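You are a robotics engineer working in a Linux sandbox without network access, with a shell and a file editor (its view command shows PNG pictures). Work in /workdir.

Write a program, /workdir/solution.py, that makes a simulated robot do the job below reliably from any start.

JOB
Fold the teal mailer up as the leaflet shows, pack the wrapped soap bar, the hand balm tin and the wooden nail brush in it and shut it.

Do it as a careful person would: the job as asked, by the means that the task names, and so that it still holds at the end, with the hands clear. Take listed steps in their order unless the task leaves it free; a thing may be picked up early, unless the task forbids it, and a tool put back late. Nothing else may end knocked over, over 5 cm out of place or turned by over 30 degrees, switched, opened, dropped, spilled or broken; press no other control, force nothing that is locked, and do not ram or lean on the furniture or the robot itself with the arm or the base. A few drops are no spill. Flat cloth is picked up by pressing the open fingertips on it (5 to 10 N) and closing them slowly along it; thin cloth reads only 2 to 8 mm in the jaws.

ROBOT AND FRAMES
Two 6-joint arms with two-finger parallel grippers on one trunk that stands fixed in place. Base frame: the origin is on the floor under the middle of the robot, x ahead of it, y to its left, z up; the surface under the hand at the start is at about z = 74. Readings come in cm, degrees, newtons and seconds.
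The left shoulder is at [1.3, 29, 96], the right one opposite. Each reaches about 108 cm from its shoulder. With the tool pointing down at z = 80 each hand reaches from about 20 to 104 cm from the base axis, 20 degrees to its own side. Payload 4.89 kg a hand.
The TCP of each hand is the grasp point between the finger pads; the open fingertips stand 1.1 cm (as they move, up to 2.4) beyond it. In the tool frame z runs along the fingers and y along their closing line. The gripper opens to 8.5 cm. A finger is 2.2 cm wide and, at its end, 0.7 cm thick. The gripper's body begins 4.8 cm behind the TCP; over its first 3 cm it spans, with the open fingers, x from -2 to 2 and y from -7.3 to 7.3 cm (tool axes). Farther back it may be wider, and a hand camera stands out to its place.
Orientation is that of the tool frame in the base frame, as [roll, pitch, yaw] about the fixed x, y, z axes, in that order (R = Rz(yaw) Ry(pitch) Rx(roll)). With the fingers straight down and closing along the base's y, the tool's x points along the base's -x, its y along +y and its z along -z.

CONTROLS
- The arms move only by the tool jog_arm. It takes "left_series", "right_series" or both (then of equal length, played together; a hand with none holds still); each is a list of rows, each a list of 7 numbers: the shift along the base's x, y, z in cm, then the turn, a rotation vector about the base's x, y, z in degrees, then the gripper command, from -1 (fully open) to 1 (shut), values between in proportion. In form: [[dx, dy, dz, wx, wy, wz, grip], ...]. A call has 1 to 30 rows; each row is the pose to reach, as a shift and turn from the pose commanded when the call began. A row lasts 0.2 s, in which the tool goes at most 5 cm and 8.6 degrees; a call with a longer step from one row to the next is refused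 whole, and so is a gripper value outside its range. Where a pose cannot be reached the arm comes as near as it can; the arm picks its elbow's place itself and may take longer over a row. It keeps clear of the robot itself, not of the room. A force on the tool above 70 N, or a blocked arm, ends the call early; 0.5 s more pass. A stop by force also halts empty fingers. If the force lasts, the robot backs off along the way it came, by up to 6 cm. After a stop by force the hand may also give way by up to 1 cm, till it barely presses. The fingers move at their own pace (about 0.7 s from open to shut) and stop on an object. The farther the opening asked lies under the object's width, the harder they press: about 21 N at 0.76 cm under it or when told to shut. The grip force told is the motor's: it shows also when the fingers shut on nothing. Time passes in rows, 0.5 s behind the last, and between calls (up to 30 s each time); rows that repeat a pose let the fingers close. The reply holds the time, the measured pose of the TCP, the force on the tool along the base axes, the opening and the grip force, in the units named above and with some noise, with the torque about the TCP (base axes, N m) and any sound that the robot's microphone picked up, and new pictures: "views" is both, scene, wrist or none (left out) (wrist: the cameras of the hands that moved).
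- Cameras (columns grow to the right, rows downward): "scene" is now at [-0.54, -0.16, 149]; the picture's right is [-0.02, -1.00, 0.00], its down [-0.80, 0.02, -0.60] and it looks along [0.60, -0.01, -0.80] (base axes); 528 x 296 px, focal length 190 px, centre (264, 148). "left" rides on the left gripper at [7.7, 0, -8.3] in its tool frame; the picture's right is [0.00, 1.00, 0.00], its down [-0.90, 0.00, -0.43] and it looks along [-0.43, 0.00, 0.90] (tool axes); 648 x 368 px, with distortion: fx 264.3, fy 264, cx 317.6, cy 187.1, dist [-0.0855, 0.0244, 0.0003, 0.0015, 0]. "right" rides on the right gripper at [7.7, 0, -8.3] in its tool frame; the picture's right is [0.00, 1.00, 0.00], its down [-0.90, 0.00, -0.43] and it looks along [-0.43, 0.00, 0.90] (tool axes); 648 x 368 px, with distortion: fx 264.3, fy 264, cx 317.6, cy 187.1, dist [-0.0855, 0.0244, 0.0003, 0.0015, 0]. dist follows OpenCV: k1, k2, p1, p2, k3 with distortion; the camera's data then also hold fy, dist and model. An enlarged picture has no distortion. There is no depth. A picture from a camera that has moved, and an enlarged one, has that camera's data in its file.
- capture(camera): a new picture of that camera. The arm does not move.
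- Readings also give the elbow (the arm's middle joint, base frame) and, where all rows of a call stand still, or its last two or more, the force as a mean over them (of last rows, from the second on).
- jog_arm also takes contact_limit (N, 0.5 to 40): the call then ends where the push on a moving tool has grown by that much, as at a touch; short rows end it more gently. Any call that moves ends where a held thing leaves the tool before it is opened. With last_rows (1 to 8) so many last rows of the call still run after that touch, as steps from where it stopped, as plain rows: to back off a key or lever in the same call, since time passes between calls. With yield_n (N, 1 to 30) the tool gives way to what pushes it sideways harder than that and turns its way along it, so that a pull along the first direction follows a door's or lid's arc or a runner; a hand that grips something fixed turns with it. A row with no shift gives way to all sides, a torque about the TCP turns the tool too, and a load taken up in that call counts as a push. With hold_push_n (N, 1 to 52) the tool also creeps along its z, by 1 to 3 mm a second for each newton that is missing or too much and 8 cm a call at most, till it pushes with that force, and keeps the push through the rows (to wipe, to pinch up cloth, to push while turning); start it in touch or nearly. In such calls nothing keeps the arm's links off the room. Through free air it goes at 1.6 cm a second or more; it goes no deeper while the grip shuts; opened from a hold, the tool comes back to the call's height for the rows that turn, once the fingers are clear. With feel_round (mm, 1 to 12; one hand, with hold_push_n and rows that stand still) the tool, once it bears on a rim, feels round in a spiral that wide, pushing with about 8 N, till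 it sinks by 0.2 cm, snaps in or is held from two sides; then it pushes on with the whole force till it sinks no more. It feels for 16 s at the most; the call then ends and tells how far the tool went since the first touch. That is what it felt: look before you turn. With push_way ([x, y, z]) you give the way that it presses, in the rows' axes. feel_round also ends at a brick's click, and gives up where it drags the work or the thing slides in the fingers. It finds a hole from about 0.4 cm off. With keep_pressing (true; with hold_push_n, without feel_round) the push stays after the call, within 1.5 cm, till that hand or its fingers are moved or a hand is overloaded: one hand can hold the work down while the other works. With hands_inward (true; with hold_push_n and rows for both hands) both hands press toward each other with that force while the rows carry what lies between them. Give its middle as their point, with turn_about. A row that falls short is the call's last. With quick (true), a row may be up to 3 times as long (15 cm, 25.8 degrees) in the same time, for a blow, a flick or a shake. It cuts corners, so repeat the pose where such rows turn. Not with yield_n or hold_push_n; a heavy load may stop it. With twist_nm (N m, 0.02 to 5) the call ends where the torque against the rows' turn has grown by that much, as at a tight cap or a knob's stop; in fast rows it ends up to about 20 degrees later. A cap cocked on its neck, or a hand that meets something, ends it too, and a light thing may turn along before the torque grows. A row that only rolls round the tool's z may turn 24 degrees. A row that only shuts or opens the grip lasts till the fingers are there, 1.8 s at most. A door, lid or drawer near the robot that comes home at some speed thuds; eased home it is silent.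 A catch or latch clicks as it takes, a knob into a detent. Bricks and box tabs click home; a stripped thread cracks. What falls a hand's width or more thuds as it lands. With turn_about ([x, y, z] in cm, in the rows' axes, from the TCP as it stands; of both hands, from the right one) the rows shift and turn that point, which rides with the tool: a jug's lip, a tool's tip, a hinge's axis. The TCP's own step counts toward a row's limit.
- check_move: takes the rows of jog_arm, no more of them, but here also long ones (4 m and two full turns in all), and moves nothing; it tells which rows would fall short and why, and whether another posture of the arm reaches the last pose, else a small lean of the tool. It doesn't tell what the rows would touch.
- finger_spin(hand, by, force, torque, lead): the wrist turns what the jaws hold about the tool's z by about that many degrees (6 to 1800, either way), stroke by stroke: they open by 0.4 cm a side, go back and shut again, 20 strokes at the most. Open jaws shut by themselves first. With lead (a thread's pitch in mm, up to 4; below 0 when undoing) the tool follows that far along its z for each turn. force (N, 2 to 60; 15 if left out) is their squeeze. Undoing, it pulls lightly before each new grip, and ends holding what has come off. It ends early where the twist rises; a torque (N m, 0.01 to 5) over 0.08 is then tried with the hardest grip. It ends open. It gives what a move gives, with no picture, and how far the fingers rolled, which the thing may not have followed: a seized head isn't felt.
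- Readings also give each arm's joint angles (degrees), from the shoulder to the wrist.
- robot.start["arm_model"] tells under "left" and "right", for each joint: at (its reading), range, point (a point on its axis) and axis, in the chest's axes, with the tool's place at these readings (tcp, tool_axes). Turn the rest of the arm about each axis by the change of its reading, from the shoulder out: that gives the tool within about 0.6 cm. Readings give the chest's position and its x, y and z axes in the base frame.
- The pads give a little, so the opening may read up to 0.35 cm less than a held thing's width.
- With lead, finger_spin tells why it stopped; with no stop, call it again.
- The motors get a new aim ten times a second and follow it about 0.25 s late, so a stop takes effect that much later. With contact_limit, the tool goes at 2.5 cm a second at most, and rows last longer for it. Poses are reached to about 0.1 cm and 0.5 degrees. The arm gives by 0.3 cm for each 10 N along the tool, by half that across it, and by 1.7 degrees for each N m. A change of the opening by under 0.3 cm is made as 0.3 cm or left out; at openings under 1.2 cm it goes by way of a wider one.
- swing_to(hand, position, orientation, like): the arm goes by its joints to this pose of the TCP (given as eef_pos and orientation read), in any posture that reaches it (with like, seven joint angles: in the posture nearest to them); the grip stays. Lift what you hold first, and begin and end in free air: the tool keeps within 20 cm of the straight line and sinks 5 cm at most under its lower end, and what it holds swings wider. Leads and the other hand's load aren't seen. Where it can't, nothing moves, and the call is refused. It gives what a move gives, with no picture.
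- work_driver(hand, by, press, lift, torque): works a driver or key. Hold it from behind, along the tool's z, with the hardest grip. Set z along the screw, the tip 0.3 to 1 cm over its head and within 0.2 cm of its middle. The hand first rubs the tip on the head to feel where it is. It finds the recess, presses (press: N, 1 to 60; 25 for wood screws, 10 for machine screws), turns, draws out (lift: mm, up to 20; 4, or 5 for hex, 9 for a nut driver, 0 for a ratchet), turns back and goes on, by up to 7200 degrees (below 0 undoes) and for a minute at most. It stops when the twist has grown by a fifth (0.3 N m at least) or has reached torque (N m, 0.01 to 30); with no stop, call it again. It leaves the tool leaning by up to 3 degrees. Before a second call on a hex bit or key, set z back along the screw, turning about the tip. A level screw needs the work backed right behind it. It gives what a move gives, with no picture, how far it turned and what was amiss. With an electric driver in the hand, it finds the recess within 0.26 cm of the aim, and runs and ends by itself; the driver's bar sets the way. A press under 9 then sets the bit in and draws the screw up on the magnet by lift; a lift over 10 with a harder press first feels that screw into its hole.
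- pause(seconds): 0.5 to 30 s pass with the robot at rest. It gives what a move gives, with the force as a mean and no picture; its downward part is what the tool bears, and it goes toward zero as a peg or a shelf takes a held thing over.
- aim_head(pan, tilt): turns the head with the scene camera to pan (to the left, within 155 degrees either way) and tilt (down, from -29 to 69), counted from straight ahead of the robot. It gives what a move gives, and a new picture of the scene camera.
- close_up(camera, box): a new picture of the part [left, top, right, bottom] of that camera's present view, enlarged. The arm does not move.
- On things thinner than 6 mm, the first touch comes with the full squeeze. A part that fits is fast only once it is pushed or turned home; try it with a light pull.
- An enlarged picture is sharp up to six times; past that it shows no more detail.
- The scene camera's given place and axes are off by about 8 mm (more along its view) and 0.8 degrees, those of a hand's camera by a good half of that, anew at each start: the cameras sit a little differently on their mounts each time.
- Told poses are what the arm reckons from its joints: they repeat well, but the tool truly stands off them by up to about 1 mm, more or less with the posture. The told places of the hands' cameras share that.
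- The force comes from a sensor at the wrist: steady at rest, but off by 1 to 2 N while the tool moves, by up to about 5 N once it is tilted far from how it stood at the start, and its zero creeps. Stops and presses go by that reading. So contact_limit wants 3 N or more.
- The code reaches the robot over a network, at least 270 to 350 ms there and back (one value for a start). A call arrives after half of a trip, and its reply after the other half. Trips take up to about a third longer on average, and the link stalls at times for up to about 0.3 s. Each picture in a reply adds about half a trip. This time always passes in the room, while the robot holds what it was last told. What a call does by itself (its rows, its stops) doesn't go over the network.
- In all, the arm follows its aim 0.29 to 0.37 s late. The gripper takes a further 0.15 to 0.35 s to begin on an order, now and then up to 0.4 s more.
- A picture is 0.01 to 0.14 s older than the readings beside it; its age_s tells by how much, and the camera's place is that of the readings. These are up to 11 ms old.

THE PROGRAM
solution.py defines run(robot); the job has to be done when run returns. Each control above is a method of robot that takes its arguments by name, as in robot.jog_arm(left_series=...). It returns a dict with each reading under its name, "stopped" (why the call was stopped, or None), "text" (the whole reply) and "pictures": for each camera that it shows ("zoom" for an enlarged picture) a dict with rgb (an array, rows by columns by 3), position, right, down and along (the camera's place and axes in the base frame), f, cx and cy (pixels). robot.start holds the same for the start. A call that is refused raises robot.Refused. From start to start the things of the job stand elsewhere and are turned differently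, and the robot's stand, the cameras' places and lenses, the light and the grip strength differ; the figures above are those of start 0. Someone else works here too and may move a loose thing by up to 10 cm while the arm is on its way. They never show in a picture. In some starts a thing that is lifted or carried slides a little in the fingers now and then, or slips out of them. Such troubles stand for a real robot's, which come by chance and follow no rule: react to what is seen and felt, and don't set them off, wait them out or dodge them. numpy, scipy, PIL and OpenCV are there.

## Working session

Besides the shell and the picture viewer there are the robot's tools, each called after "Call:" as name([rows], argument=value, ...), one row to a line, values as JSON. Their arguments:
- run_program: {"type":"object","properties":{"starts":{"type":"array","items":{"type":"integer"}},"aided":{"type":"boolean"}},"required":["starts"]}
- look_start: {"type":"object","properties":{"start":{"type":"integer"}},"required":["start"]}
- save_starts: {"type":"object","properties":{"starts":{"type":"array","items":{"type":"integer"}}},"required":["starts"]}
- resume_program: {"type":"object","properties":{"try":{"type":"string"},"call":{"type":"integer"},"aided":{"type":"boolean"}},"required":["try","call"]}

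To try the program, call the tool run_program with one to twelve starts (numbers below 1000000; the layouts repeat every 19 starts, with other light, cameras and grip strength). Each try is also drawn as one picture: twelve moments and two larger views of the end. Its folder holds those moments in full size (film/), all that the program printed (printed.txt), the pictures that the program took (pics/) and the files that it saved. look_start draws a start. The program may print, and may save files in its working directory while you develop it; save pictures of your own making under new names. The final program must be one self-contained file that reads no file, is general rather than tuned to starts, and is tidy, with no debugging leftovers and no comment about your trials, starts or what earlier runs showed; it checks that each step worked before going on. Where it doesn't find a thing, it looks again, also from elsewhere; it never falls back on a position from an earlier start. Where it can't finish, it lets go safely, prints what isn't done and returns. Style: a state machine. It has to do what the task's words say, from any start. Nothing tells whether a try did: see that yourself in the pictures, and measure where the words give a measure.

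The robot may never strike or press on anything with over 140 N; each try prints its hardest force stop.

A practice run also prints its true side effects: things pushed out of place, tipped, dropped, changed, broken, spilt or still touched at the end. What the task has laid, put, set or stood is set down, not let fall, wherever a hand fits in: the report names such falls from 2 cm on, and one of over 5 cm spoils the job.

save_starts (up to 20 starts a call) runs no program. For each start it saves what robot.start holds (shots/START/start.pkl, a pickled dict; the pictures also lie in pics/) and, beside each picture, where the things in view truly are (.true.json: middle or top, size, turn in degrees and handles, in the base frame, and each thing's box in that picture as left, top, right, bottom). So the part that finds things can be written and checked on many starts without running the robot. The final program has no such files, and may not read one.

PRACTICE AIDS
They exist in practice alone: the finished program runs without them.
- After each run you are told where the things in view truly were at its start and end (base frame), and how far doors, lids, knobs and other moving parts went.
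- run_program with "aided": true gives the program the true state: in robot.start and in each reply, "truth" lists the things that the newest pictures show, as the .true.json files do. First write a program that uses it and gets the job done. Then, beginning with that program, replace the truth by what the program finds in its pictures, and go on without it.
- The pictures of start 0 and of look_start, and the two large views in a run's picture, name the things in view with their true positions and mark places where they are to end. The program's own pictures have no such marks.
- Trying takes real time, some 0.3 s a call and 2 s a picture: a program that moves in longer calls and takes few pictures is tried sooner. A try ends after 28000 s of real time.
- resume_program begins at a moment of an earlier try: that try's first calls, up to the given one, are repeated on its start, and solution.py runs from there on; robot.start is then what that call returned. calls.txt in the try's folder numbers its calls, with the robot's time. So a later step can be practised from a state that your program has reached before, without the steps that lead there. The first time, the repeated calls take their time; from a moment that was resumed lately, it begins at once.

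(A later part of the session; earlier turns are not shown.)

```bash
cd /workdir && wc -l src/*.py && ls dev runs | head -150
```

```text
Run 050: wings (79,78), kink (38), fold_tuck (127->~73) all WORK; checkpoint 050_start12 call 204 = tuck done. shut_lid jammed at lid=24 (19..47 N, box dragged) - wing on rim? investigate.
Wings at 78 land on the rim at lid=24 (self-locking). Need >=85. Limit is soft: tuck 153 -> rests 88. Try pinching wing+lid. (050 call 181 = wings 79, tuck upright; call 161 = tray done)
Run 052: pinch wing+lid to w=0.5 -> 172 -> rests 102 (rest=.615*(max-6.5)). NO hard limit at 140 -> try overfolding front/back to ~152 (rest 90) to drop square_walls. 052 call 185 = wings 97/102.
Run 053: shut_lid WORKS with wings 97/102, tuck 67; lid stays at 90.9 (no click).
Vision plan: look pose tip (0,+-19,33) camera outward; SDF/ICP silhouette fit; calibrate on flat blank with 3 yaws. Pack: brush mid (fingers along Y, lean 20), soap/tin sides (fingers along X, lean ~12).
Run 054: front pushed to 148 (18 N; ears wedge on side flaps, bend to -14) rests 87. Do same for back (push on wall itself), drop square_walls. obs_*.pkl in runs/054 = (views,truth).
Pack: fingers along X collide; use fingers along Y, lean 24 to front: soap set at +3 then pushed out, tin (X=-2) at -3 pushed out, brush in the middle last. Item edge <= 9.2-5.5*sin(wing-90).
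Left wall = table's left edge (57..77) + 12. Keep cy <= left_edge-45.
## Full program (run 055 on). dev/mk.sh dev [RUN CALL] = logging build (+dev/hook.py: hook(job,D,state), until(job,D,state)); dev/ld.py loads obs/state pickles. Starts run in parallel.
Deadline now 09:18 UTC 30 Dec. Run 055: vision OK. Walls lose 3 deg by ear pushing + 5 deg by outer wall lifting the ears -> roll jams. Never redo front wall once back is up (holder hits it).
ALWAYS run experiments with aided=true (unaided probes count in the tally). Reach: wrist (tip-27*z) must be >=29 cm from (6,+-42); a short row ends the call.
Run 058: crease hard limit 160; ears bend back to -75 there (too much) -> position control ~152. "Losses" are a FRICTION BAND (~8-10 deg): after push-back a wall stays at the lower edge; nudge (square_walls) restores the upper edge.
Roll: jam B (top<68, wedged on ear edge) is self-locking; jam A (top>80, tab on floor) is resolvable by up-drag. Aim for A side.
   63 src/10_base.py
  123 src/20_model.py
  169 src/30_hands.py
  354 src/40_eyes.py
  104 src/45_arrange.py
  376 src/50_fold.py
  118 src/60_pack.py
  318 src/70_job.py
 1625 total
dev:
a.png
a1.py
b.png
chk.py
colours.py
dry.py
e1.py
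e2.py
e3.py
e4.py
e5.py
e6.py
e7.py
e8.py
e9.py
ed.py
geo.py
hook.py
kin.py
lay.py
ld.py
lg.sh
lib0.py
m.png
mk.sh
mont.py
sheet.png
shim.py
src_053
t1.py
t10.py
t11.py
t12.py
t13.py
t2.py
t3.py
t4.py
t5.py
t6.py
t7.py
t8.py
t9.py
tab.py
top.py
v1.py
v2.py
v3.py
x1.py
x2.py
x3.py

runs:
002_start1
003_start12
004_start12
005_start12
006_start12
007_start12
008_start12
009_start12
010_start12
011_start13
012_start12
013_start12
014_start12
015_start12
016_start12
017_start12
018_start12
019_start12
020_start12
021_start12
022_start12
023_start12
024_start12
025_start12
026_start12
027_start12
028_start12
029_start12
030_start12
031_start12
032_start12
033_start12
034_start12
035_start12
036_start12
037_start12
038_start12
039_start12
040_start12
041_start12
042_start12
043_start12
044_start12
045_start12
046_start12
047_start12
048_start12
049_start12
050_start12
051_start12
052_start12
053_start12
054_start12
055_start12
055_start2
056_start12
057_start1
057_start12
057_start5
057_start7
058_start1
058_start12
058_start5
```

```bash
cd /workdir && cat src/10_base.py src/20_model.py src/30_hands.py
```

```text
"""Fold a roll-end mailer from its flat blank, pack three things in it and shut it.

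Lengths are in cm, angles in degrees, forces in newtons.  The box frame has its
origin on the table under the middle of the base panel, X towards the lid, Y to the left.
"""
import re
from collections import Counter, namedtuple

import cv2
import numpy as np
from scipy import ndimage
from scipy.spatial.transform import Rotation

EX, EY, EZ = np.eye(3)
LEFT, RIGHT = 1, -1
HAND = {LEFT: "left", RIGHT: "right"}


class Setback(Exception):
    """A step did not go as planned; the hands withdraw and the scene is looked at again."""


class GiveUp(Exception):
    """The job cannot be finished."""


# ---------------------------------------------------------------- geometry

def vec(*values):
    return np.array(values, float)


def unit(v):
    v = np.asarray(v, float)
    return v / np.linalg.norm(v)


def rot(axis, degrees):
    x, y, z = unit(axis)
    k = np.array([[0, -z, y], [z, 0, -x], [-y, x, 0]])
    a = np.radians(degrees)
    return np.eye(3) + np.sin(a) * k + (1 - np.cos(a)) * k @ k


def aim(fingers, camera):
    """Tool orientation with the fingers along one direction and the camera towards another."""
    z = unit(fingers)
    x = unit(np.asarray(camera, float) - z * np.dot(camera, z))
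    return np.c_[x, np.cross(z, x), z]


def bearing(degrees):
    return vec(np.cos(np.radians(degrees)), np.sin(np.radians(degrees)), 0)


def lean(towards, degrees):
    """Rotation that tips the top of an upright thing towards a level direction."""
    return rot(np.cross(EZ, towards), degrees)


def wrap(degrees, period=360.0):
    return (degrees + period / 2) % period - period / 2


# ---------------------------------------------------------------- the mailer

CARD = 0.31
BASE_X, BASE_Y = 6.65, 10.83
WALL_Y, FRONT_X = 10.5, 13.1
LID_X, LID_Y, TUCK_X, TUCK_END = 13.12, 9.69, 26.1, 31.95
WING_END, EAR_END = 15.2, 16.5
TOP_Y, INNER_Y, INNER_END = 17.33, 18.01, 24.2

Panel = namedtuple("Panel", "parent hinge outward outline")


def _panels():
    def across(half):
        return half + [(x, -y) for x, y in half[::-1]]

    notch = [(-FRONT_X + 1.1 * np.sin(a), 1.1 * np.cos(a)) for a in (0, 0.6, 1.2)]
    corner = [(TUCK_END - 2.2 + 2.2 * np.sin(a), 7.0 + 2.2 * np.cos(a)) for a in np.linspace(0, np.pi / 2, 4)]
    panels = {
        "base": Panel(None, None, None, across([(-BASE_X, BASE_Y), (BASE_X, BASE_Y)])),
        "front": Panel("base", -BASE_X * EX, -EX, across([(-BASE_X, WALL_Y), (-FRONT_X, WALL_Y)] + notch)),
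        "back": Panel("base", BASE_X * EX, EX, across([(BASE_X, WALL_Y), (LID_X, WALL_Y)])),
        "lid": Panel("back", LID_X * EX, EX, across([(LID_X, LID_Y), (TUCK_X, LID_Y)])),
        "tuck": Panel("lid", TUCK_X * EX, EX, across([(TUCK_X, 9.2)] + corner)),
    }
    ear = [(6.9, WALL_Y), (6.95, EAR_END), (11.35, EAR_END), (12.65, 14.15), (12.95, WALL_Y)]
    wing = [(13.4, LID_Y), (13.55, 10.6), (14.2, 11.8), (15.2, 12.9), (16.8, 14.1),
            (18.7, WING_END), (23.5, WING_END), (25.35, LID_Y)]
    sides = {
        "front ear": ("front", WALL_Y, [(-x, y) for x, y in ear]),
        "back ear": ("back", WALL_Y, ear),
        "wing": ("lid", LID_Y, wing),
        "outer": ("base", BASE_Y, [(-6.8, BASE_Y), (-6.8, TOP_Y), (6.8, TOP_Y), (6.8, BASE_Y)]),
        "top": ("outer", TOP_Y, [(-6.8, TOP_Y), (-6.8, INNER_Y), (6.8, INNER_Y), (6.8, TOP_Y)]),
        "inner": ("top", INNER_Y, [(-6.4, INNER_Y), (-6.1, INNER_END), (6.1, INNER_END), (6.4, INNER_Y)]),
    }
    for side in HAND:
        for name, (parent, y, outline) in sides.items():
            panels[name, side] = Panel((parent, side) if parent in sides else parent, side * y * EY,
                                       side * EY, [(x, side * y) for x, y in outline])
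    return panels


PANELS = _panels()
HINGES = [name for name in PANELS if name != "base"]


def fold_frames(angles):
    """For each panel, the rotation and shift that take it from the flat blank to its folded place."""
    frames = {"base": (np.eye(3), np.zeros(3))}
    for name in HINGES:
        panel = PANELS[name]
        R, t = frames[panel.parent]
        if angles.get(name):
            pivot = panel.hinge + EZ * CARD / 2
            turn = rot(np.cross(panel.outward, EZ), angles[name])
            R, t = R @ turn, t + R @ (pivot - turn @ pivot)
        frames[name] = R, t
    return frames


def outside_of(name, x, y, angles):
    """A point of the flat blank on a panel's outer face once folded, and the normal into that face."""
    R, t = fold_frames(angles)[name]
    return R @ vec(x, y, 0) + t, R[:, 2]


class Mailer(namedtuple("Mailer", "place angles")):
    """place: x, y and height of the box frame's origin and its heading; angles: how far each hinge is folded."""

    def frames(self):
        turn = rot(EZ, self.place[3])
        return {name: (turn @ R, turn @ t + self.place[:3]) for name, (R, t) in fold_frames(self.angles).items()}

    def to_base(self, points):
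        return np.asarray(points, float) @ rot(EZ, self.place[3]).T + self.place[:3]

    def to_box(self, points):
        return (points - self.place[:3]) @ rot(EZ, self.place[3])

    def folded(self, angles):
        return Mailer(self.place, {**self.angles, **angles})


def _edge_points(name):
    """Points along a panel's outline, the outward direction at each, and whether it lies on a cut edge."""
    corners = np.array([(x, y, 0) for x, y in PANELS[name].outline])
    hinged = [panel for other, panel in PANELS.items() if panel.parent and name in (other, panel.parent)]
    points, normals = [], []
    for a, b in zip(corners, np.roll(corners, -1, 0)):
        count = int(np.ceil(np.linalg.norm(b - a) / 0.7))
        normal = unit(np.cross(b - a, EZ))
        points += [a + (b - a) * (k + 0.5) / count for k in range(count)]
        normals += [normal * np.sign(normal @ (a - corners.mean(0)))] * count
    points = np.array(points)
    cut = np.all([np.abs((points - panel.hinge) @ panel.outward) > 0.05 for panel in hinged], 0)
    return corners, points, np.array(normals), cut


EDGES = {name: _edge_points(name) for name in PANELS}
FLAT = dict.fromkeys(HINGES, 0.0)
MIDDLE = vec(7, 0, 0)
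BLANK = np.vstack([points[cut] for _, points, _, cut in EDGES.values()])


# ---------------------------------------------------------------- the things to pack

Item = namedtuple("Item", "name length width")
SOAP, TIN, BRUSH = Item("soap bar", 7.8, 5.0), Item("balm tin", 5.3, 5.3), Item("nail brush", 8.4, 3.2)
ITEMS = SOAP, TIN, BRUSH
ITEM_HEIGHT = 2.0

# where a thing lies: its middle on the table, and the heading of its length
Spot = namedtuple("Spot", "point heading")


def gap(item, spot, points):
    """How far points lie from a thing's outline, seen from above."""
    offset = ((points - spot.point) @ rot(EZ, spot.heading))[..., :2]
    if item is TIN:
        return np.linalg.norm(offset, axis=-1) - item.width / 2
    return np.linalg.norm(np.maximum(np.abs(offset) - vec(item.length, item.width) / 2, 0), axis=-1)

# ---------------------------------------------------------------- the hands

OPEN = 8.53
PAD_X, PAD_Y, FINGER_Y = 1.1, 0.65, 1.3
UPRIGHT = aim(-EZ, -EX)

# tip: middle between the fingertips; pace: cm a row on the way here; wait: rows to stay
Pose = namedtuple("Pose", "tip R width pace wait", defaults=(4.0, 0))


def reach(width):
    """How far the fingertips stand beyond the TCP at this opening."""
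    return np.sqrt(5.75 ** 2 - (3.7 - (OPEN - width) / 2) ** 2) - 3.3


def moved(pose, shift=0.0, pace=4.0, wait=0, **changes):
    return pose._replace(tip=pose.tip + shift, pace=pace, wait=wait, **changes)


def touching(point, into, R, width, pace=4.0, wait=0, finger=None):
    """The pose in which the fingertips touch a plane at a point, coming along its normal."""
    span = PAD_X * np.sign(np.round(R[:, 0] @ into, 3)) * R[:, 0]
    if finger is None:
        finger = np.sign(np.round(R[:, 1] @ into, 3))
    return Pose(point - span - finger * (width / 2 + 0.4) * R[:, 1], R, width, pace, wait)


class Hands:
    """Moves both hands through poses that are given in a work frame."""

    def __init__(self, robot):
        self.robot = robot
        self.reply = robot.start
        self.origin, self.axes = np.zeros(3), np.eye(3)
        self.goal = {}
        self.carrying = False
        self.clicks = 0
        self.width = {side: self.opening(side) for side in HAND}
        self.shoulder = {side: np.add(robot.start["arm_model"][HAND[side]]["point"][0], robot.start["chest position"])
                         for side in HAND}
        for side in HAND:
            self.resync(side)

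    def call(self, name, **arguments):
        try:
            reply = getattr(self.robot, name)(**arguments)
        except self.robot.Refused as refusal:
            raise Setback(f"{name} was refused: {refusal}")
        if "left_eef_pos" in reply:
            self.reply = reply
        self.clicks += sum(line.count("click") for line in re.findall(r"heard:.*", reply["text"]))
        return reply

    def use_frame(self, origin, heading):
        self.origin, self.axes = np.asarray(origin, float), rot(EZ, heading)

    def _tool(self, side):
        turn = Rotation.from_euler("xyz", self.reply[HAND[side] + "_orientation"], degrees=True)
        return np.array(self.reply[HAND[side] + "_eef_pos"]), turn.as_matrix()

    def _in_frame(self, tcp, R, width):
        return Pose(self.axes.T @ (tcp + R[:, 2] * reach(width) - self.origin), self.axes.T @ R, width)

    def _in_base(self, pose):
        R = self.axes @ pose.R
        return self.origin + self.axes @ pose.tip - R[:, 2] * reach(pose.width), R

    def resync(self, side):
        self.goal[side] = self._tool(side)

    def opening(self, side):
        return float(np.clip(self.reply[HAND[side] + "_width"], 0, OPEN))

    def pose(self, side):
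        """The pose that the hand was last told."""
        return self._in_frame(*self.goal[side], self.width[side])

    def measured(self, side):
        return self._in_frame(*self._tool(side), self.opening(side))

    def in_room(self, side):
        """The measured pose in the base frame."""
        tcp, R = self._tool(side)
        return Pose(tcp + R[:, 2] * reach(self.opening(side)), R, self.opening(side))

    def force(self, side):
        name = HAND[side]
        return self.axes.T @ np.array(self.reply.get(name + "_mean force", self.reply[name + "_contact_force"]))

    def crowding(self, side, pose):
        """The shift that a pose needs so that the wrist keeps clear of the arm's own shoulder."""
        tcp, R = self._in_base(pose)
        apart = (tcp - 25 * R[:, 2] - self.shoulder[side]) * (1, 1, 0)
        return max(0, 29.3 - np.linalg.norm(apart)) * unit(apart) @ self.axes

    def _steps(self, side, path):
        steps, last = [], self.pose(side)
        for pose in path:
            turn = Rotation.from_matrix(pose.R @ last.R.T).as_rotvec()
            way = max(np.linalg.norm(pose.tip - last.tip) / pose.pace, np.degrees(np.linalg.norm(turn)) / 8.0,
                      np.linalg.norm(self._in_base(pose)[0] - self._in_base(last)[0]) / 4.5)
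            count = max(1, int(np.ceil(way - 1e-6)))
            for share in np.arange(1, count + 1) / count:
                steps.append(Pose(last.tip + share * (pose.tip - last.tip),
                                  Rotation.from_rotvec(share * turn).as_matrix() @ last.R,
                                  last.width + share * (pose.width - last.width)))
            steps += steps[-1:] * pose.wait
            last = pose
        return [moved(step, self.crowding(side, step)) for step in steps]

    def _rows(self, side, steps):
        tcp0, R0 = self.goal[side]
        rows = []
        for pose in steps:
            tcp, R = self._in_base(pose)
            turn = Rotation.from_matrix(R @ R0.T).as_rotvec(degrees=True)
            rows.append([*map(float, tcp - tcp0), *map(float, turn), float(np.clip(1 - 2 * pose.width / OPEN, -1, 1))])
        return rows

    def move(self, paths, **options):
        """Plays a list of poses for each given hand.  Tells whether a touch ended the move."""
        steps = {side: self._steps(side, path) for side, path in paths.items()}
        count = max(map(len, steps.values()))
        steps = {side: path + path[-1:] * (count - len(path)) for side, path in steps.items()}
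        first = 0
        while first < count:
            part = {side: path[first:first + 30] for side, path in steps.items()}
            series = {HAND[side] + "_series": self._rows(side, path) for side, path in part.items()}
            reply = self.call("jog_arm", **series, **options)
            stopped = reply["stopped"]
            row = re.search(r"row (\d+)", stopped or "")
            played = int(row.group(1)) if row else 30
            for side, path in part.items():
                last = path[:played][-1]
                self.goal[side], self.width[side] = self._in_base(last), last.width
            if stopped or "out of reach" in reply["text"]:
                for side in HAND:
                    self.resync(side)
                if stopped and "left the tool" in stopped and not self.carrying:
                    played = max(played - 1, 1)
                elif stopped and "contact_limit" in options:
                    return True
                else:
                    raise Setback(f"a move ended early: {stopped or 'out of reach'}")
            first += played
        return False

    def settle(self, paths):
        """Moves hands to poses in free air and lets them come to rest there."""
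        self.move({side: [*path[:-1], path[-1]._replace(wait=1)] for side, path in paths.items()})
        for side in paths:
            self.resync(side)

    def feel(self, side, way, limit=3.0, pace=0.25):
        """Goes along a way till the hand touches something.  Tells whether it did."""
        return self.move({side: [moved(self.pose(side), way, pace)]}, contact_limit=limit)

    def press(self, side, newtons, way=-EZ, rows=5, then=()):
        """Presses along a way, also through some further poses, and keeps the push after the call."""
        self.move({side: [moved(self.pose(side), wait=rows), *then]}, hold_push_n=newtons, keep_pressing=True,
                  push_way=[float(v) for v in self.axes @ way])
        self.resync(side)

    def lift(self, side, height=2.5):
        """Ends a press."""
        self.resync(side)
        self.move({side: [moved(self.pose(side), height * EZ, 1.0, 1)]})
        self.resync(side)
```

```bash
cd /workdir && cat src/50_fold.py
```

```text
# ---------------------------------------------------------------- folding

OVERFOLD = 138.0
DWELL = 3.5


def leaning(side, degrees):
    """A hand that leans out to its own side, its camera uppermost, its fingers spread along X."""
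    return lean(side * EY, degrees) @ aim(-EZ, -side * EY)


def standby(side):
    return Pose(vec(-6, side * 27, 20), UPRIGHT, 0.0)


def lookout(side):
    """From here a hand's camera sees the whole mailer."""
    return Pose(vec(0, side * 19, 33), lean(side * EY, 6) @ aim(-EZ, side * EY), 0.0)


def on_card(side, x, y, outward, backward=0.0):
    """The pose in which shut fingers stand on flat card."""
    return touching(vec(x, y, CARD), -EZ, lean(EX, backward) @ leaning(side, outward), 0.0)


def on_base(side, y=2.8):
    """Where a hand holds the base down between the walls, its camera out of the other hand's way."""
    return touching(vec(-0.3, side * y, CARD), -EZ, lean(side * EY, 15) @ aim(-EZ, side * EY), 0.0)


def on_rim(side, x):
    """Where a hand holds the finished tray down by the outer top edge of a side wall, clear of the lid."""
    return Pose(vec(x, side * 11.45, 6.55), lean(side * EY, 30) @ aim(-EZ, side * EY), 0.0)


def pushing(panel, x, y, angles, R, width, pace=2.0):
    """The pose that pushes on a point of a panel's outer face."""
    return touching(*outside_of(panel, x, y, angles), R, width, pace)


class Grab:
    """Where and how a hand meets the edge of a flap that lies on the table or barely above it.

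    edge: the point for the first fingertip; along: the way from it to the second one;
    rise: how far the first one lifts the edge; drift: how the edge shifts while it is raised.
    """

    def __init__(self, edge, inward, along, upright, width, rise, drift, tilt, newtons):
        self.raised = edge[2] > 2.3
        self.edge, self.inward, self.along, self.upright = edge * (1, 1, 0), inward, along, upright
        self.width, self.rise, self.drift, self.tilt, self.newtons = width, rise, drift, tilt, newtons
        self.tilted = lean(-inward, tilt) @ upright
        span = width + PAD_Y
        face, towards = np.sign(upright[:, 0] @ inward), np.sign(upright[:, 1] @ along)
        self.yaw = np.degrees(0.4 / span) * np.sign(np.cross(EZ, along) @ inward)
        self.roll = np.degrees(np.arcsin((rise - 0.1) / span))
        self.first = vec(face * PAD_X, -towards * span / 2, 0)
        self.second = vec(face * PAD_X, towards * span / 2, 0.1 - rise)
        self.hover = self.pose(self.edge - 1.1 * inward + 0.7 * EZ, self.first, -1)

    def pose(self, point, on_finger, yaw, roll=0.0, tilt=0.0, pace=0.6):
        """The pose with a point of a finger at a place; yaw, roll and tilt are shares of the full angles."""
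        R = (lean(-self.inward, tilt * self.tilt) @ rot(np.cross(EZ, self.along), roll * self.roll)
             @ rot(EZ, yaw * self.yaw) @ self.upright)
        return Pose(point - R @ on_finger, R, self.width, pace)


class Folder:
    """The two-handed moves that fold the mailer.  All poses are in the box frame.

    Each move is given the hinge angles as last seen; it starts and ends with both hands at standby.
    """

    def __init__(self, hands):
        self.hands = hands
        self.holder = None

    def withdraw(self, paths):
        """Takes both hands to standby, by way of any given poses."""
        self.hands.move({side: [*paths.get(side, ()), standby(side)] for side in HAND})

    def hold_down(self, side, spot, newtons, other=()):
        """Presses on a spot, while the other hand goes through some poses, and checks that it bears on the card."""
        hands = self.hands
        paths = {side: [moved(spot, -11 * spot.R[:, 2]), moved(spot, -2 * spot.R[:, 2], 3.0), moved(spot, 0.3 * EZ, 1.0, 1)],
                 -side: other}
        hands.move({hand: path for hand, path in paths.items() if path})
        self.holder = side
        hands.press(side, newtons, rows=7)
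        height = hands.measured(side).tip[2] - spot.tip[2]
        if not -1.2 < height < 0.6 or hands.force(side)[2] < 0.5 * newtons:
            raise Setback(f"the holding hand presses with {hands.force(side)[2]:.0f} N at {height:.1f} cm")

    def let_go(self, side):
        """Ends a press.  Returns the pose from which the hand can go anywhere."""
        self.hands.lift(side)
        self.holder = None
        pose = self.hands.pose(side)
        return moved(pose, -9 * pose.R[:, 2])

    def overfold(self, side, arc):
        """Pushes a flap well past where it is to stay, and gives the crease time to set."""
        self.hands.move({side: arc})
        self.hands.call("pause", seconds=DWELL)

    def get_under(self, side, grab, holding, newtons, beneath):
        """Holds the mailer down with the other hand and gets the fingertips under a flap.

        Under a raised flap they go straight to the pose beneath it.  Else the first fingertip is set against
        the cut edge and lifts it a little by friction as the hand rolls; the second one, still on the table,
        then takes the edge on its face.
        """
        hands = self.hands

        def now():
            pose = hands.measured(side)
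            return pose.tip + pose.R @ grab.first

        first = moved(beneath, -8 * grab.inward, 2.0) if grab.raised else grab.hover
        self.hold_down(-side, holding, newtons, [moved(first, 11 * EZ), moved(first, 2.5 * EZ, 3.0), moved(first, 0, 1.0, 1)])
        if grab.raised:
            hands.move({side: [beneath]})
            return
        if not hands.feel(side, -1.6 * EZ) or now()[2] > 0.9:
            raise Setback("the table was not felt beside the flap")
        hands.move({side: [grab.pose(grab.edge - 0.35 * grab.inward + (now()[2] + 0.04) * EZ, grab.first, -1, pace=0.3)]})
        hands.press(side, grab.newtons, grab.inward, 8)
        start = now()
        if abs((start - grab.edge) @ grab.inward) > 1.2:
            raise Setback("the flap's edge was not felt")
        start += 0.12 * grab.inward
        roll = [grab.pose(start + k * grab.rise * EZ, grab.first, -1, k, pace=0.5) for k in (0, 0.33, 0.66, 1)]
        level = grab.pose(start + grab.rise * EZ, grab.first, 0, 1)
        taken = level.tip + level.R @ grab.second + 0.05 * grab.inward
        tilting = [grab.pose(taken + k * 1.7 * EZ + k * (0.4 + 0.6 * k) * grab.drift * grab.inward, grab.second, 1, 1, k)
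                   for k in (0, 0.5, 1)]
        last = grab.pose(taken + 1.9 * EZ + (grab.drift + 0.9) * grab.inward, grab.second, 0, 0, 1)
        hands.move({side: roll + [level] + tilting + [last]})

    def front_wall(self, angles):
        grab = Grab(outside_of("front", -FRONT_X, -3.6, angles)[0], EX, EY, UPRIGHT, 6.6, 1.1, 0.6, 38, 10)

        def on_wall(angle):
            shut = np.interp(angle, (45, 110), (0, 1))
            return pushing("front", -11.7, 2.4 * shut, {"front": angle}, grab.tilted, grab.width * (1 - shut))

        first = max(angles["front"] - 14, 20) if grab.raised else 45
        self.get_under(LEFT, grab, on_card(RIGHT, 3.0, -1, 20, 14), 36, on_wall(first))
        self.overfold(LEFT, [on_wall(a) for a in np.linspace(first, 135, 8)] + [moved(on_wall(a), pace=0.4) for a in (146, 157)])
        back = [on_wall(a)._replace(width=0.0) for a in (144, 128, 112, 96, 80, 64)]
        self.hands.move({LEFT: back + [moved(back[-1], vec(-3, 0, 8))]})
        self.withdraw({RIGHT: [self.let_go(RIGHT)]})

    def raise_lid(self, angles):
        """Reaches under the left wing up to its crease and lifts the lid and the back wall off the table."""
        grab = Grab(outside_of(("wing", LEFT), 22.8, WING_END, angles)[0], -EY, -EX, leaning(LEFT, 0), 2.6, 1.1, 0.7, 48, 7)

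        def on_crease(angle):
            R = rot(grab.tilted[:, 0], -0.55 * angle) @ grab.tilted
            turn = rot(-EY, angle)
            point = BASE_X * EX + turn @ vec(21.0 - BASE_X, LID_Y + 1.3, 1.1)
            return Pose(point - PAD_X * turn @ R[:, 0], turn @ R, 1.0, 1.2)

        first = max(angles["back"] - 10, 3) if grab.raised else 5
        rise = [on_crease(a) for a in (first, *np.linspace(first + 7, 80, 7))]
        self.get_under(LEFT, grab, on_card(RIGHT, -0.4, -3, 35), 42, rise[0])
        self.hands.move({LEFT: rise})
        away = moved(on_crease(22), 9 * EY)
        self.hands.move({LEFT: [on_crease(a) for a in (68, 56, 44, 32, 22)] + [away]})
        self.withdraw({LEFT: [moved(away, vec(-4, 4, 10))], RIGHT: [self.let_go(RIGHT)]})

    def back_wall(self, angles):
        """Swings the raised lid over the base, then creases the back wall by pressing on the wall itself."""
        def behind(angle):
            x = np.interp(angle, (42, 90, 105, 115, 125), (21, 19, 17.5, 15, 12.1))
            R = lean(EX, np.interp(angle, (35, 70), (3, 15))) @ leaning(LEFT, np.interp(angle, (75, 90), (45, 35)))
            return pushing("lid" if x > LID_X else "back", x, np.interp(angle, (22, 105), (9, 7)),
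                           {**angles, "back": angle}, R, 0.0, 3.0 if angle < 110 else 1.5)

        first = max(angles["back"] - 22, 10)
        outside = moved(behind(first), 11 * EY)
        self.hold_down(RIGHT, on_card(RIGHT, 0, -20.5, 40), 30, [moved(outside, vec(-6, 4, 8)), outside])
        arc = [behind(a) for a in (first, *np.linspace(first + 10, 105, 5), 115, 125, 135)]
        self.overfold(LEFT, arc + [moved(behind(a), pace=0.4) for a in (145, 155)])
        away = moved(behind(62), vec(0, 12, 1))
        self.hands.move({LEFT: [behind(a) for a in (140, 125, 115, 105, 90, 75, 62)] + [away]})
        self.withdraw({LEFT: [moved(away, vec(-7, 4, 3))], RIGHT: [self.let_go(RIGHT)]})

    def ears(self, side, angles):
        """Turns one side's ears in.  They are pushed low down, where the push does not unfold their walls."""
        hands = self.hands

        def on_ear(ear, x, tilts, spins, angle, y=15.0):
            tilt, spin = (np.interp(angle, (10, 110, 157), values) for values in (tilts, spins))
            R = lean(-EX, tilt) @ lean(side * EY, 47) @ rot(EZ, side * spin) @ UPRIGHT
            return pushing(ear, x, side * y, {**angles, ear: angle}, R, 0.0)

        def beside(pose):
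            return pose._replace(tip=vec(pose.tip[0], side * 21.5, 4), pace=3.0)

        arcs = []
        for ear, *how in (("front ear", side), -8.6, (14, 0, -14), (0, 0, 0)), (("back ear", side), 8.6, (-6, 4, 21), (0, 0, 25)):
            first = min(angles[ear], 0) - 22
            if angles[ear] < 70:
                arcs.append([on_ear(ear, *how, first, 19.0), *(on_ear(ear, *how, a) for a in np.linspace(first, 157, 10))])
        start = beside(arcs[0][0])
        self.hold_down(-side, on_base(-side, 4.0), 30, [moved(start, 9 * EZ), start])
        for arc in arcs:
            self.overfold(side, [beside(arc[0]), *arc])
            hands.move({side: [*arc[-2:-6:-1], beside(arc[-5])]})
        self.withdraw({side: [moved(hands.pose(side), vec(-3, side * 2, 8))], -side: [self.let_go(-side)]})

    def side_wall(self, side, angles):
        """Raises an outer side wall, with the panels beyond it, so that it stays half up."""
        outer, top, inner = ((name, side) for name in ("outer", "top", "inner"))
        grab = Grab(outside_of(inner, -3.6, side * 24.4, angles)[0], -side * EY, EX, leaning(side, 0), 6.6, 1.2, 0.45, 48, 7)

        def beneath(angle):
            point, _ = outside_of(inner, -1.5, side * 22.6, {outer: angle})
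            return Pose(point - PAD_X * grab.tilted[:, 0], grab.tilted, 2.0, 1.2)

        first = np.clip(angles[outer] - 8, 9.5, 30) if grab.raised else 16
        self.get_under(side, grab, on_base(-side), 34, beneath(first))
        upper = [pushing(inner, -1.5, side * 22.6, {outer: a}, grab.tilted, 2.0) for a in (55, 70, 85)]
        last = pushing(inner, -1.5, side * 19.5, {outer: 94, top: 10, inner: 6}, grab.tilted, 2.0)
        self.overfold(side, [beneath(a) for a in np.linspace(first, 42, 4)] + upper + [last])
        self.hands.move({side: upper[::-1] + [beneath(42), moved(beneath(42), vec(0, side * 6, 1))]})
        self.withdraw({side: [moved(beneath(42), vec(0, side * 8, 8))], -side: [self.let_go(-side)]})

    def square_walls(self, side, angles):
        """Draws the front and back wall upright by bearing on the corners of one side's ears and closing the fingers."""
        hands = self.hands
        y = np.mean([outside_of((ear, side), x, side * 14.0, angles)[0][1] for ear, x in (("front ear", -12), ("back ear", 12))])
        spot = Pose(vec(0, y, 6.9), aim(-EZ, side * EY), 8.4)
        hands.move({side: [moved(spot, vec(-4, side * 4, 10)), moved(spot, 3 * EZ, 2.5), moved(spot, 0.4 * EZ, 1.0, 1)]})
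        hands.press(side, 8, rows=7)
        on = hands.pose(side)
        hands.press(side, 8, rows=0, then=[moved(on, -0.2 * k * EZ, wait=1, width=8.4 - 1.1 * k) for k in (1, 2, 3)])
        self.withdraw({side: [moved(self.let_go(side), vec(-3, 0, -4))]})

    def roll_side(self, side, angles):
        """Rolls the inner wall over the ears and pinches it against the outer wall, its tabs at their slots."""
        hands = self.hands
        hinges = [(name, side) for name in ("outer", "top", "inner")]

        def rolling(state, down, tilt, width=None, pace=0.5, wait=0):
            """One fingertip so far down the inner wall; with no width, the other one on the outer wall."""
            R = lean(side * EY, tilt) @ lean(-EX, 10) @ UPRIGHT
            across = R[:, 1] * np.sign(R[1, 1]) * side
            point, _ = outside_of(hinges[2], -0.5, side * (INNER_Y + down), dict(zip(hinges, state)))
            if width is None:
                width = (BASE_Y + 0.15 - abs(point[1])) / abs(across[1])
            return Pose(point + across * width / 2, R, width, pace, wait)

        start = moved(rolling((33, 0, 0), 2.0, 48, 4.5), vec(0, side * 1.0, 0), 2.0)
        self.hold_down(-side, on_base(-side), 24, [moved(start, vec(0, side * 7, 8)), moved(start, vec(0, side * 7, 0.5))])
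        over = [rolling(state, 2.0, 48, 4.5, 1.5) for state in
                ((50, 0, 0), (65, 0, 0), (80, 0, 0), (90, 5, 5), (90, 20, 20), (90, 30, 38))]
        inward = [rolling((90, top, inner), 5.6, tilt, pace=1.0) for top, inner, tilt in
                  ((72, 24, 26), (76, 35, 15), (80, 47, 5), (84, 58, 0), (86, 68, 0))]
        hands.move({side: [start, *over, rolling((90, 33, 52), 1.8, 48)]})
        hands.move({side: [rolling((90, 70, 24), 2.0, 44), *inward]})
        pinch = rolling((90, 72, 106), 5.25, 0, 1.15, 0.25, 1)
        hands.move({side: [rolling((90, 80, 88), 5.45, 0), pinch, moved(pinch, wait=5, width=0.3), moved(pinch, wait=4)]})
        hands.move({side: [moved(pinch, -0.8 * EZ, 0.2, 3)]})
        hands.move({side: [moved(pinch, 0.0, 0.3, 3, width=6.0), moved(pinch, 9 * EZ, 2.0, width=6.0)]})
        self.withdraw({side: [moved(pinch, 14 * EZ, width=6.0)], -side: [self.let_go(-side)]})

    def press_home(self, side, angles):
        """Presses on a rolled side wall to drive its tabs into their slots."""
        strip = Pose(vec(0, side * 10.5, 7.05), lean(-EX, 10) @ UPRIGHT, 0.0)
        self.hands.move({side: [moved(strip, 7 * EZ), moved(strip, 0.6 * EZ, 1.5)]})
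        self.hands.press(side, 34, rows=12)
        self.withdraw({side: [self.let_go(side)]})

    def wing(self, side, angles):
        """Turns a wing of the lid in with the front finger and creases it sharply against the lid with both."""
        hands = self.hands
        wing = "wing", side

        def turning(angle, width, pace=1.5):
            R = rot(EZ, -side * 12) @ leaning(side, 52)
            point, _ = outside_of(wing, 19.6, side * (LID_Y + 4.3), {**angles, wing: angle})
            return Pose(point + R[:, 1] * np.sign(R[0, 1]) * width / 2 - 0.8 * R[:, 0], R, width, pace)

        arc = [turning(a, 5.6) for a in (-25, *np.linspace(10, 125, 7))]
        outside = moved(arc[0], vec(0, side * 7, 2))
        spot = touching(vec(-2, -side * 3.0, CARD), -EZ, lean(-side * EY, 10) @ UPRIGHT, 0.0)
        self.hold_down(-side, spot, 24, [moved(outside, vec(-8, side * 3, 4)), outside])
        near = turning(138, 3.3, 0.5)
        self.overfold(side, arc + [near, moved(near, vec(0.3, 0, 0), width=0.55, wait=4)])
        hands.move({side: [moved(near, wait=3), *arc[:-5:-1], moved(arc[-4], side * 7 * EY)]})
        self.withdraw({-side: [self.let_go(-side)]})

    def kink_tuck(self, side, angles):
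        """Takes the upright tuck flap loosely between the fingers and turns it forward about its crease."""
        hands = self.hands

        def fork(angle, width, out=0.0, pace=1.5, wait=0):
            R, t = fold_frames({**angles, "tuck": angle})["tuck"]
            fingers = rot(EZ, side * 15) @ -EX
            tool = aim(fingers, -side * EY)
            return Pose(R @ (vec(TUCK_X + 1.8, side * 3.0, CARD / 2) - out * fingers) + t, R @ tool, width, pace, wait)

        above = fork(0, 6.0, 7.0, 4.0)
        self.hold_down(-side, on_rim(-side, -2.5), 30, [moved(above, vec(-8, side * 5, 0)), above])
        hands.move({side: [fork(0, 6.0), fork(0, 0.6, wait=4)]})
        self.overfold(side, [fork(a, 0.6) for a in np.linspace(12, 70, 6)])
        hands.move({side: [fork(52, 0.6), fork(38, 0.6), fork(38, 3.0, wait=3), fork(38, 3.0, 8.0, 2.5)]})
        self.withdraw({side: [moved(hands.pose(side), vec(-5, side * 10, 0))], -side: [self.let_go(-side)]})

    def fold_tuck(self, side, angles):
        """Leads the edge of the kinked tuck flap down round its crease, so that the lid stays upright."""
        hands = self.hands

        def on_edge(angle):
            R = lean(-EX, np.interp(angle, (60, OVERFOLD), (12, 42))) @ UPRIGHT
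            return Pose(outside_of("tuck", TUCK_END, side * 3.0, {**angles, "tuck": angle})[0] + 0.1 * R[:, 0], R, 0.0, 1.0)

        above = moved(on_edge(angles["tuck"]), 1.5 * EZ, 2.0)
        self.hold_down(-side, on_rim(-side, -2.5), 30, [moved(above, vec(-6, side * 6, 3)), above])
        self.overfold(side, [on_edge(a) for a in np.linspace(angles["tuck"], OVERFOLD - 8, 10)])
        back = [on_edge(a) for a in (115, 100, 85, 70)]
        hands.move({side: back + [moved(back[-1], vec(-3, 0, 3))]})
        self.withdraw({side: [moved(hands.pose(side), vec(-3, side * 10, 0))], -side: [self.let_go(-side)]})

    def shut_lid(self, side, angles):
        """Holds the corner between lid and tuck flap with two fingertips and swings the flap in behind the front wall."""
        hands = self.hands

        def astride(lid, tuck, slack=0.0, pace=1.0):
            state = {**angles, "lid": max(lid, angles["lid"]), "tuck": tuck}
            front, _ = outside_of("tuck", TUCK_X + 3.2, side * 2.0, state)
            behind, into = outside_of("lid", TUCK_X, side * 2.0, state)
            R = lean(-EX, max(0, angles["back"] + state["lid"] + tuck / 2 - 180)) @ leaning(side, 0)
            across = R[:, 1] * np.sign(R[0, 1])
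            width = (behind - front) @ into / (across @ into) + slack
            return Pose(front + across * width / 2, R, width, pace)

        def on_lid(lid, tilt, width):
            point, _ = outside_of("lid", TUCK_X - 3.2, side * 2.0, {**angles, "lid": lid})
            R = lean(-EX, tilt) @ leaning(side, 0)
            return Pose(point - R[:, 1] * np.sign(R[0, 1]) * width / 2, R, width, 0.5)

        start = astride(-90, angles["tuck"] - 8, 1.5)
        above = moved(start, 4 * EZ)
        self.hold_down(-side, on_rim(-side, -3.5), 30, [moved(above, vec(-4, side * 8, 1)), above])
        hands.move({side: [start, astride(-90, 95, 1.5), astride(10, 104, 1.0)]})
        closing = [astride(20, 110, 0.5), astride(32, 114, 0.1), astride(42, 116), astride(52, 117), astride(60, 117),
                   astride(67, 115, pace=0.5), astride(74, 108, pace=0.5),
                   on_lid(76, 26, 4.8), on_lid(81, 12, 5.4), on_lid(86, 0, 5.4)]
        if hands.move({side: closing}, contact_limit=18):
            raise Setback("the lid met an obstacle")
        hands.move({side: [on_lid(179 - angles["back"], 0, 5.4)]})
        hands.press(side, 10, rows=12)
        self.withdraw({side: [self.let_go(side)], -side: [self.let_go(-side)]})

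    def back_off(self):
        """Frees both hands from wherever they are, the holding one last."""
        hands = self.hands
        for side in sorted(HAND, key=lambda side: side == self.holder):
            hands.resync(side)
            pose = hands.pose(side)
            if pose.tip[2] < 24:
                width = min(OPEN, pose.width + 4) if pose.width > 0.25 else 0.0
                hands.settle({side: [moved(pose, -0.6 * pose.R[:, 2], wait=3, width=width),
                                     moved(pose, -9 * pose.R[:, 2] + 2 * EZ, 1.2, width=width)]})
        self.holder = None

    def regroup(self):
        """Takes freed hands to standby, round the lid if they are behind it."""
        poses = {side: self.hands.pose(side) for side in HAND}
        self.withdraw({side: [pose._replace(tip=vec(pose.tip[0], side * 27, pose.tip[2] + 3))]
                       for side, pose in poses.items() if pose.tip[0] > BASE_X})
```

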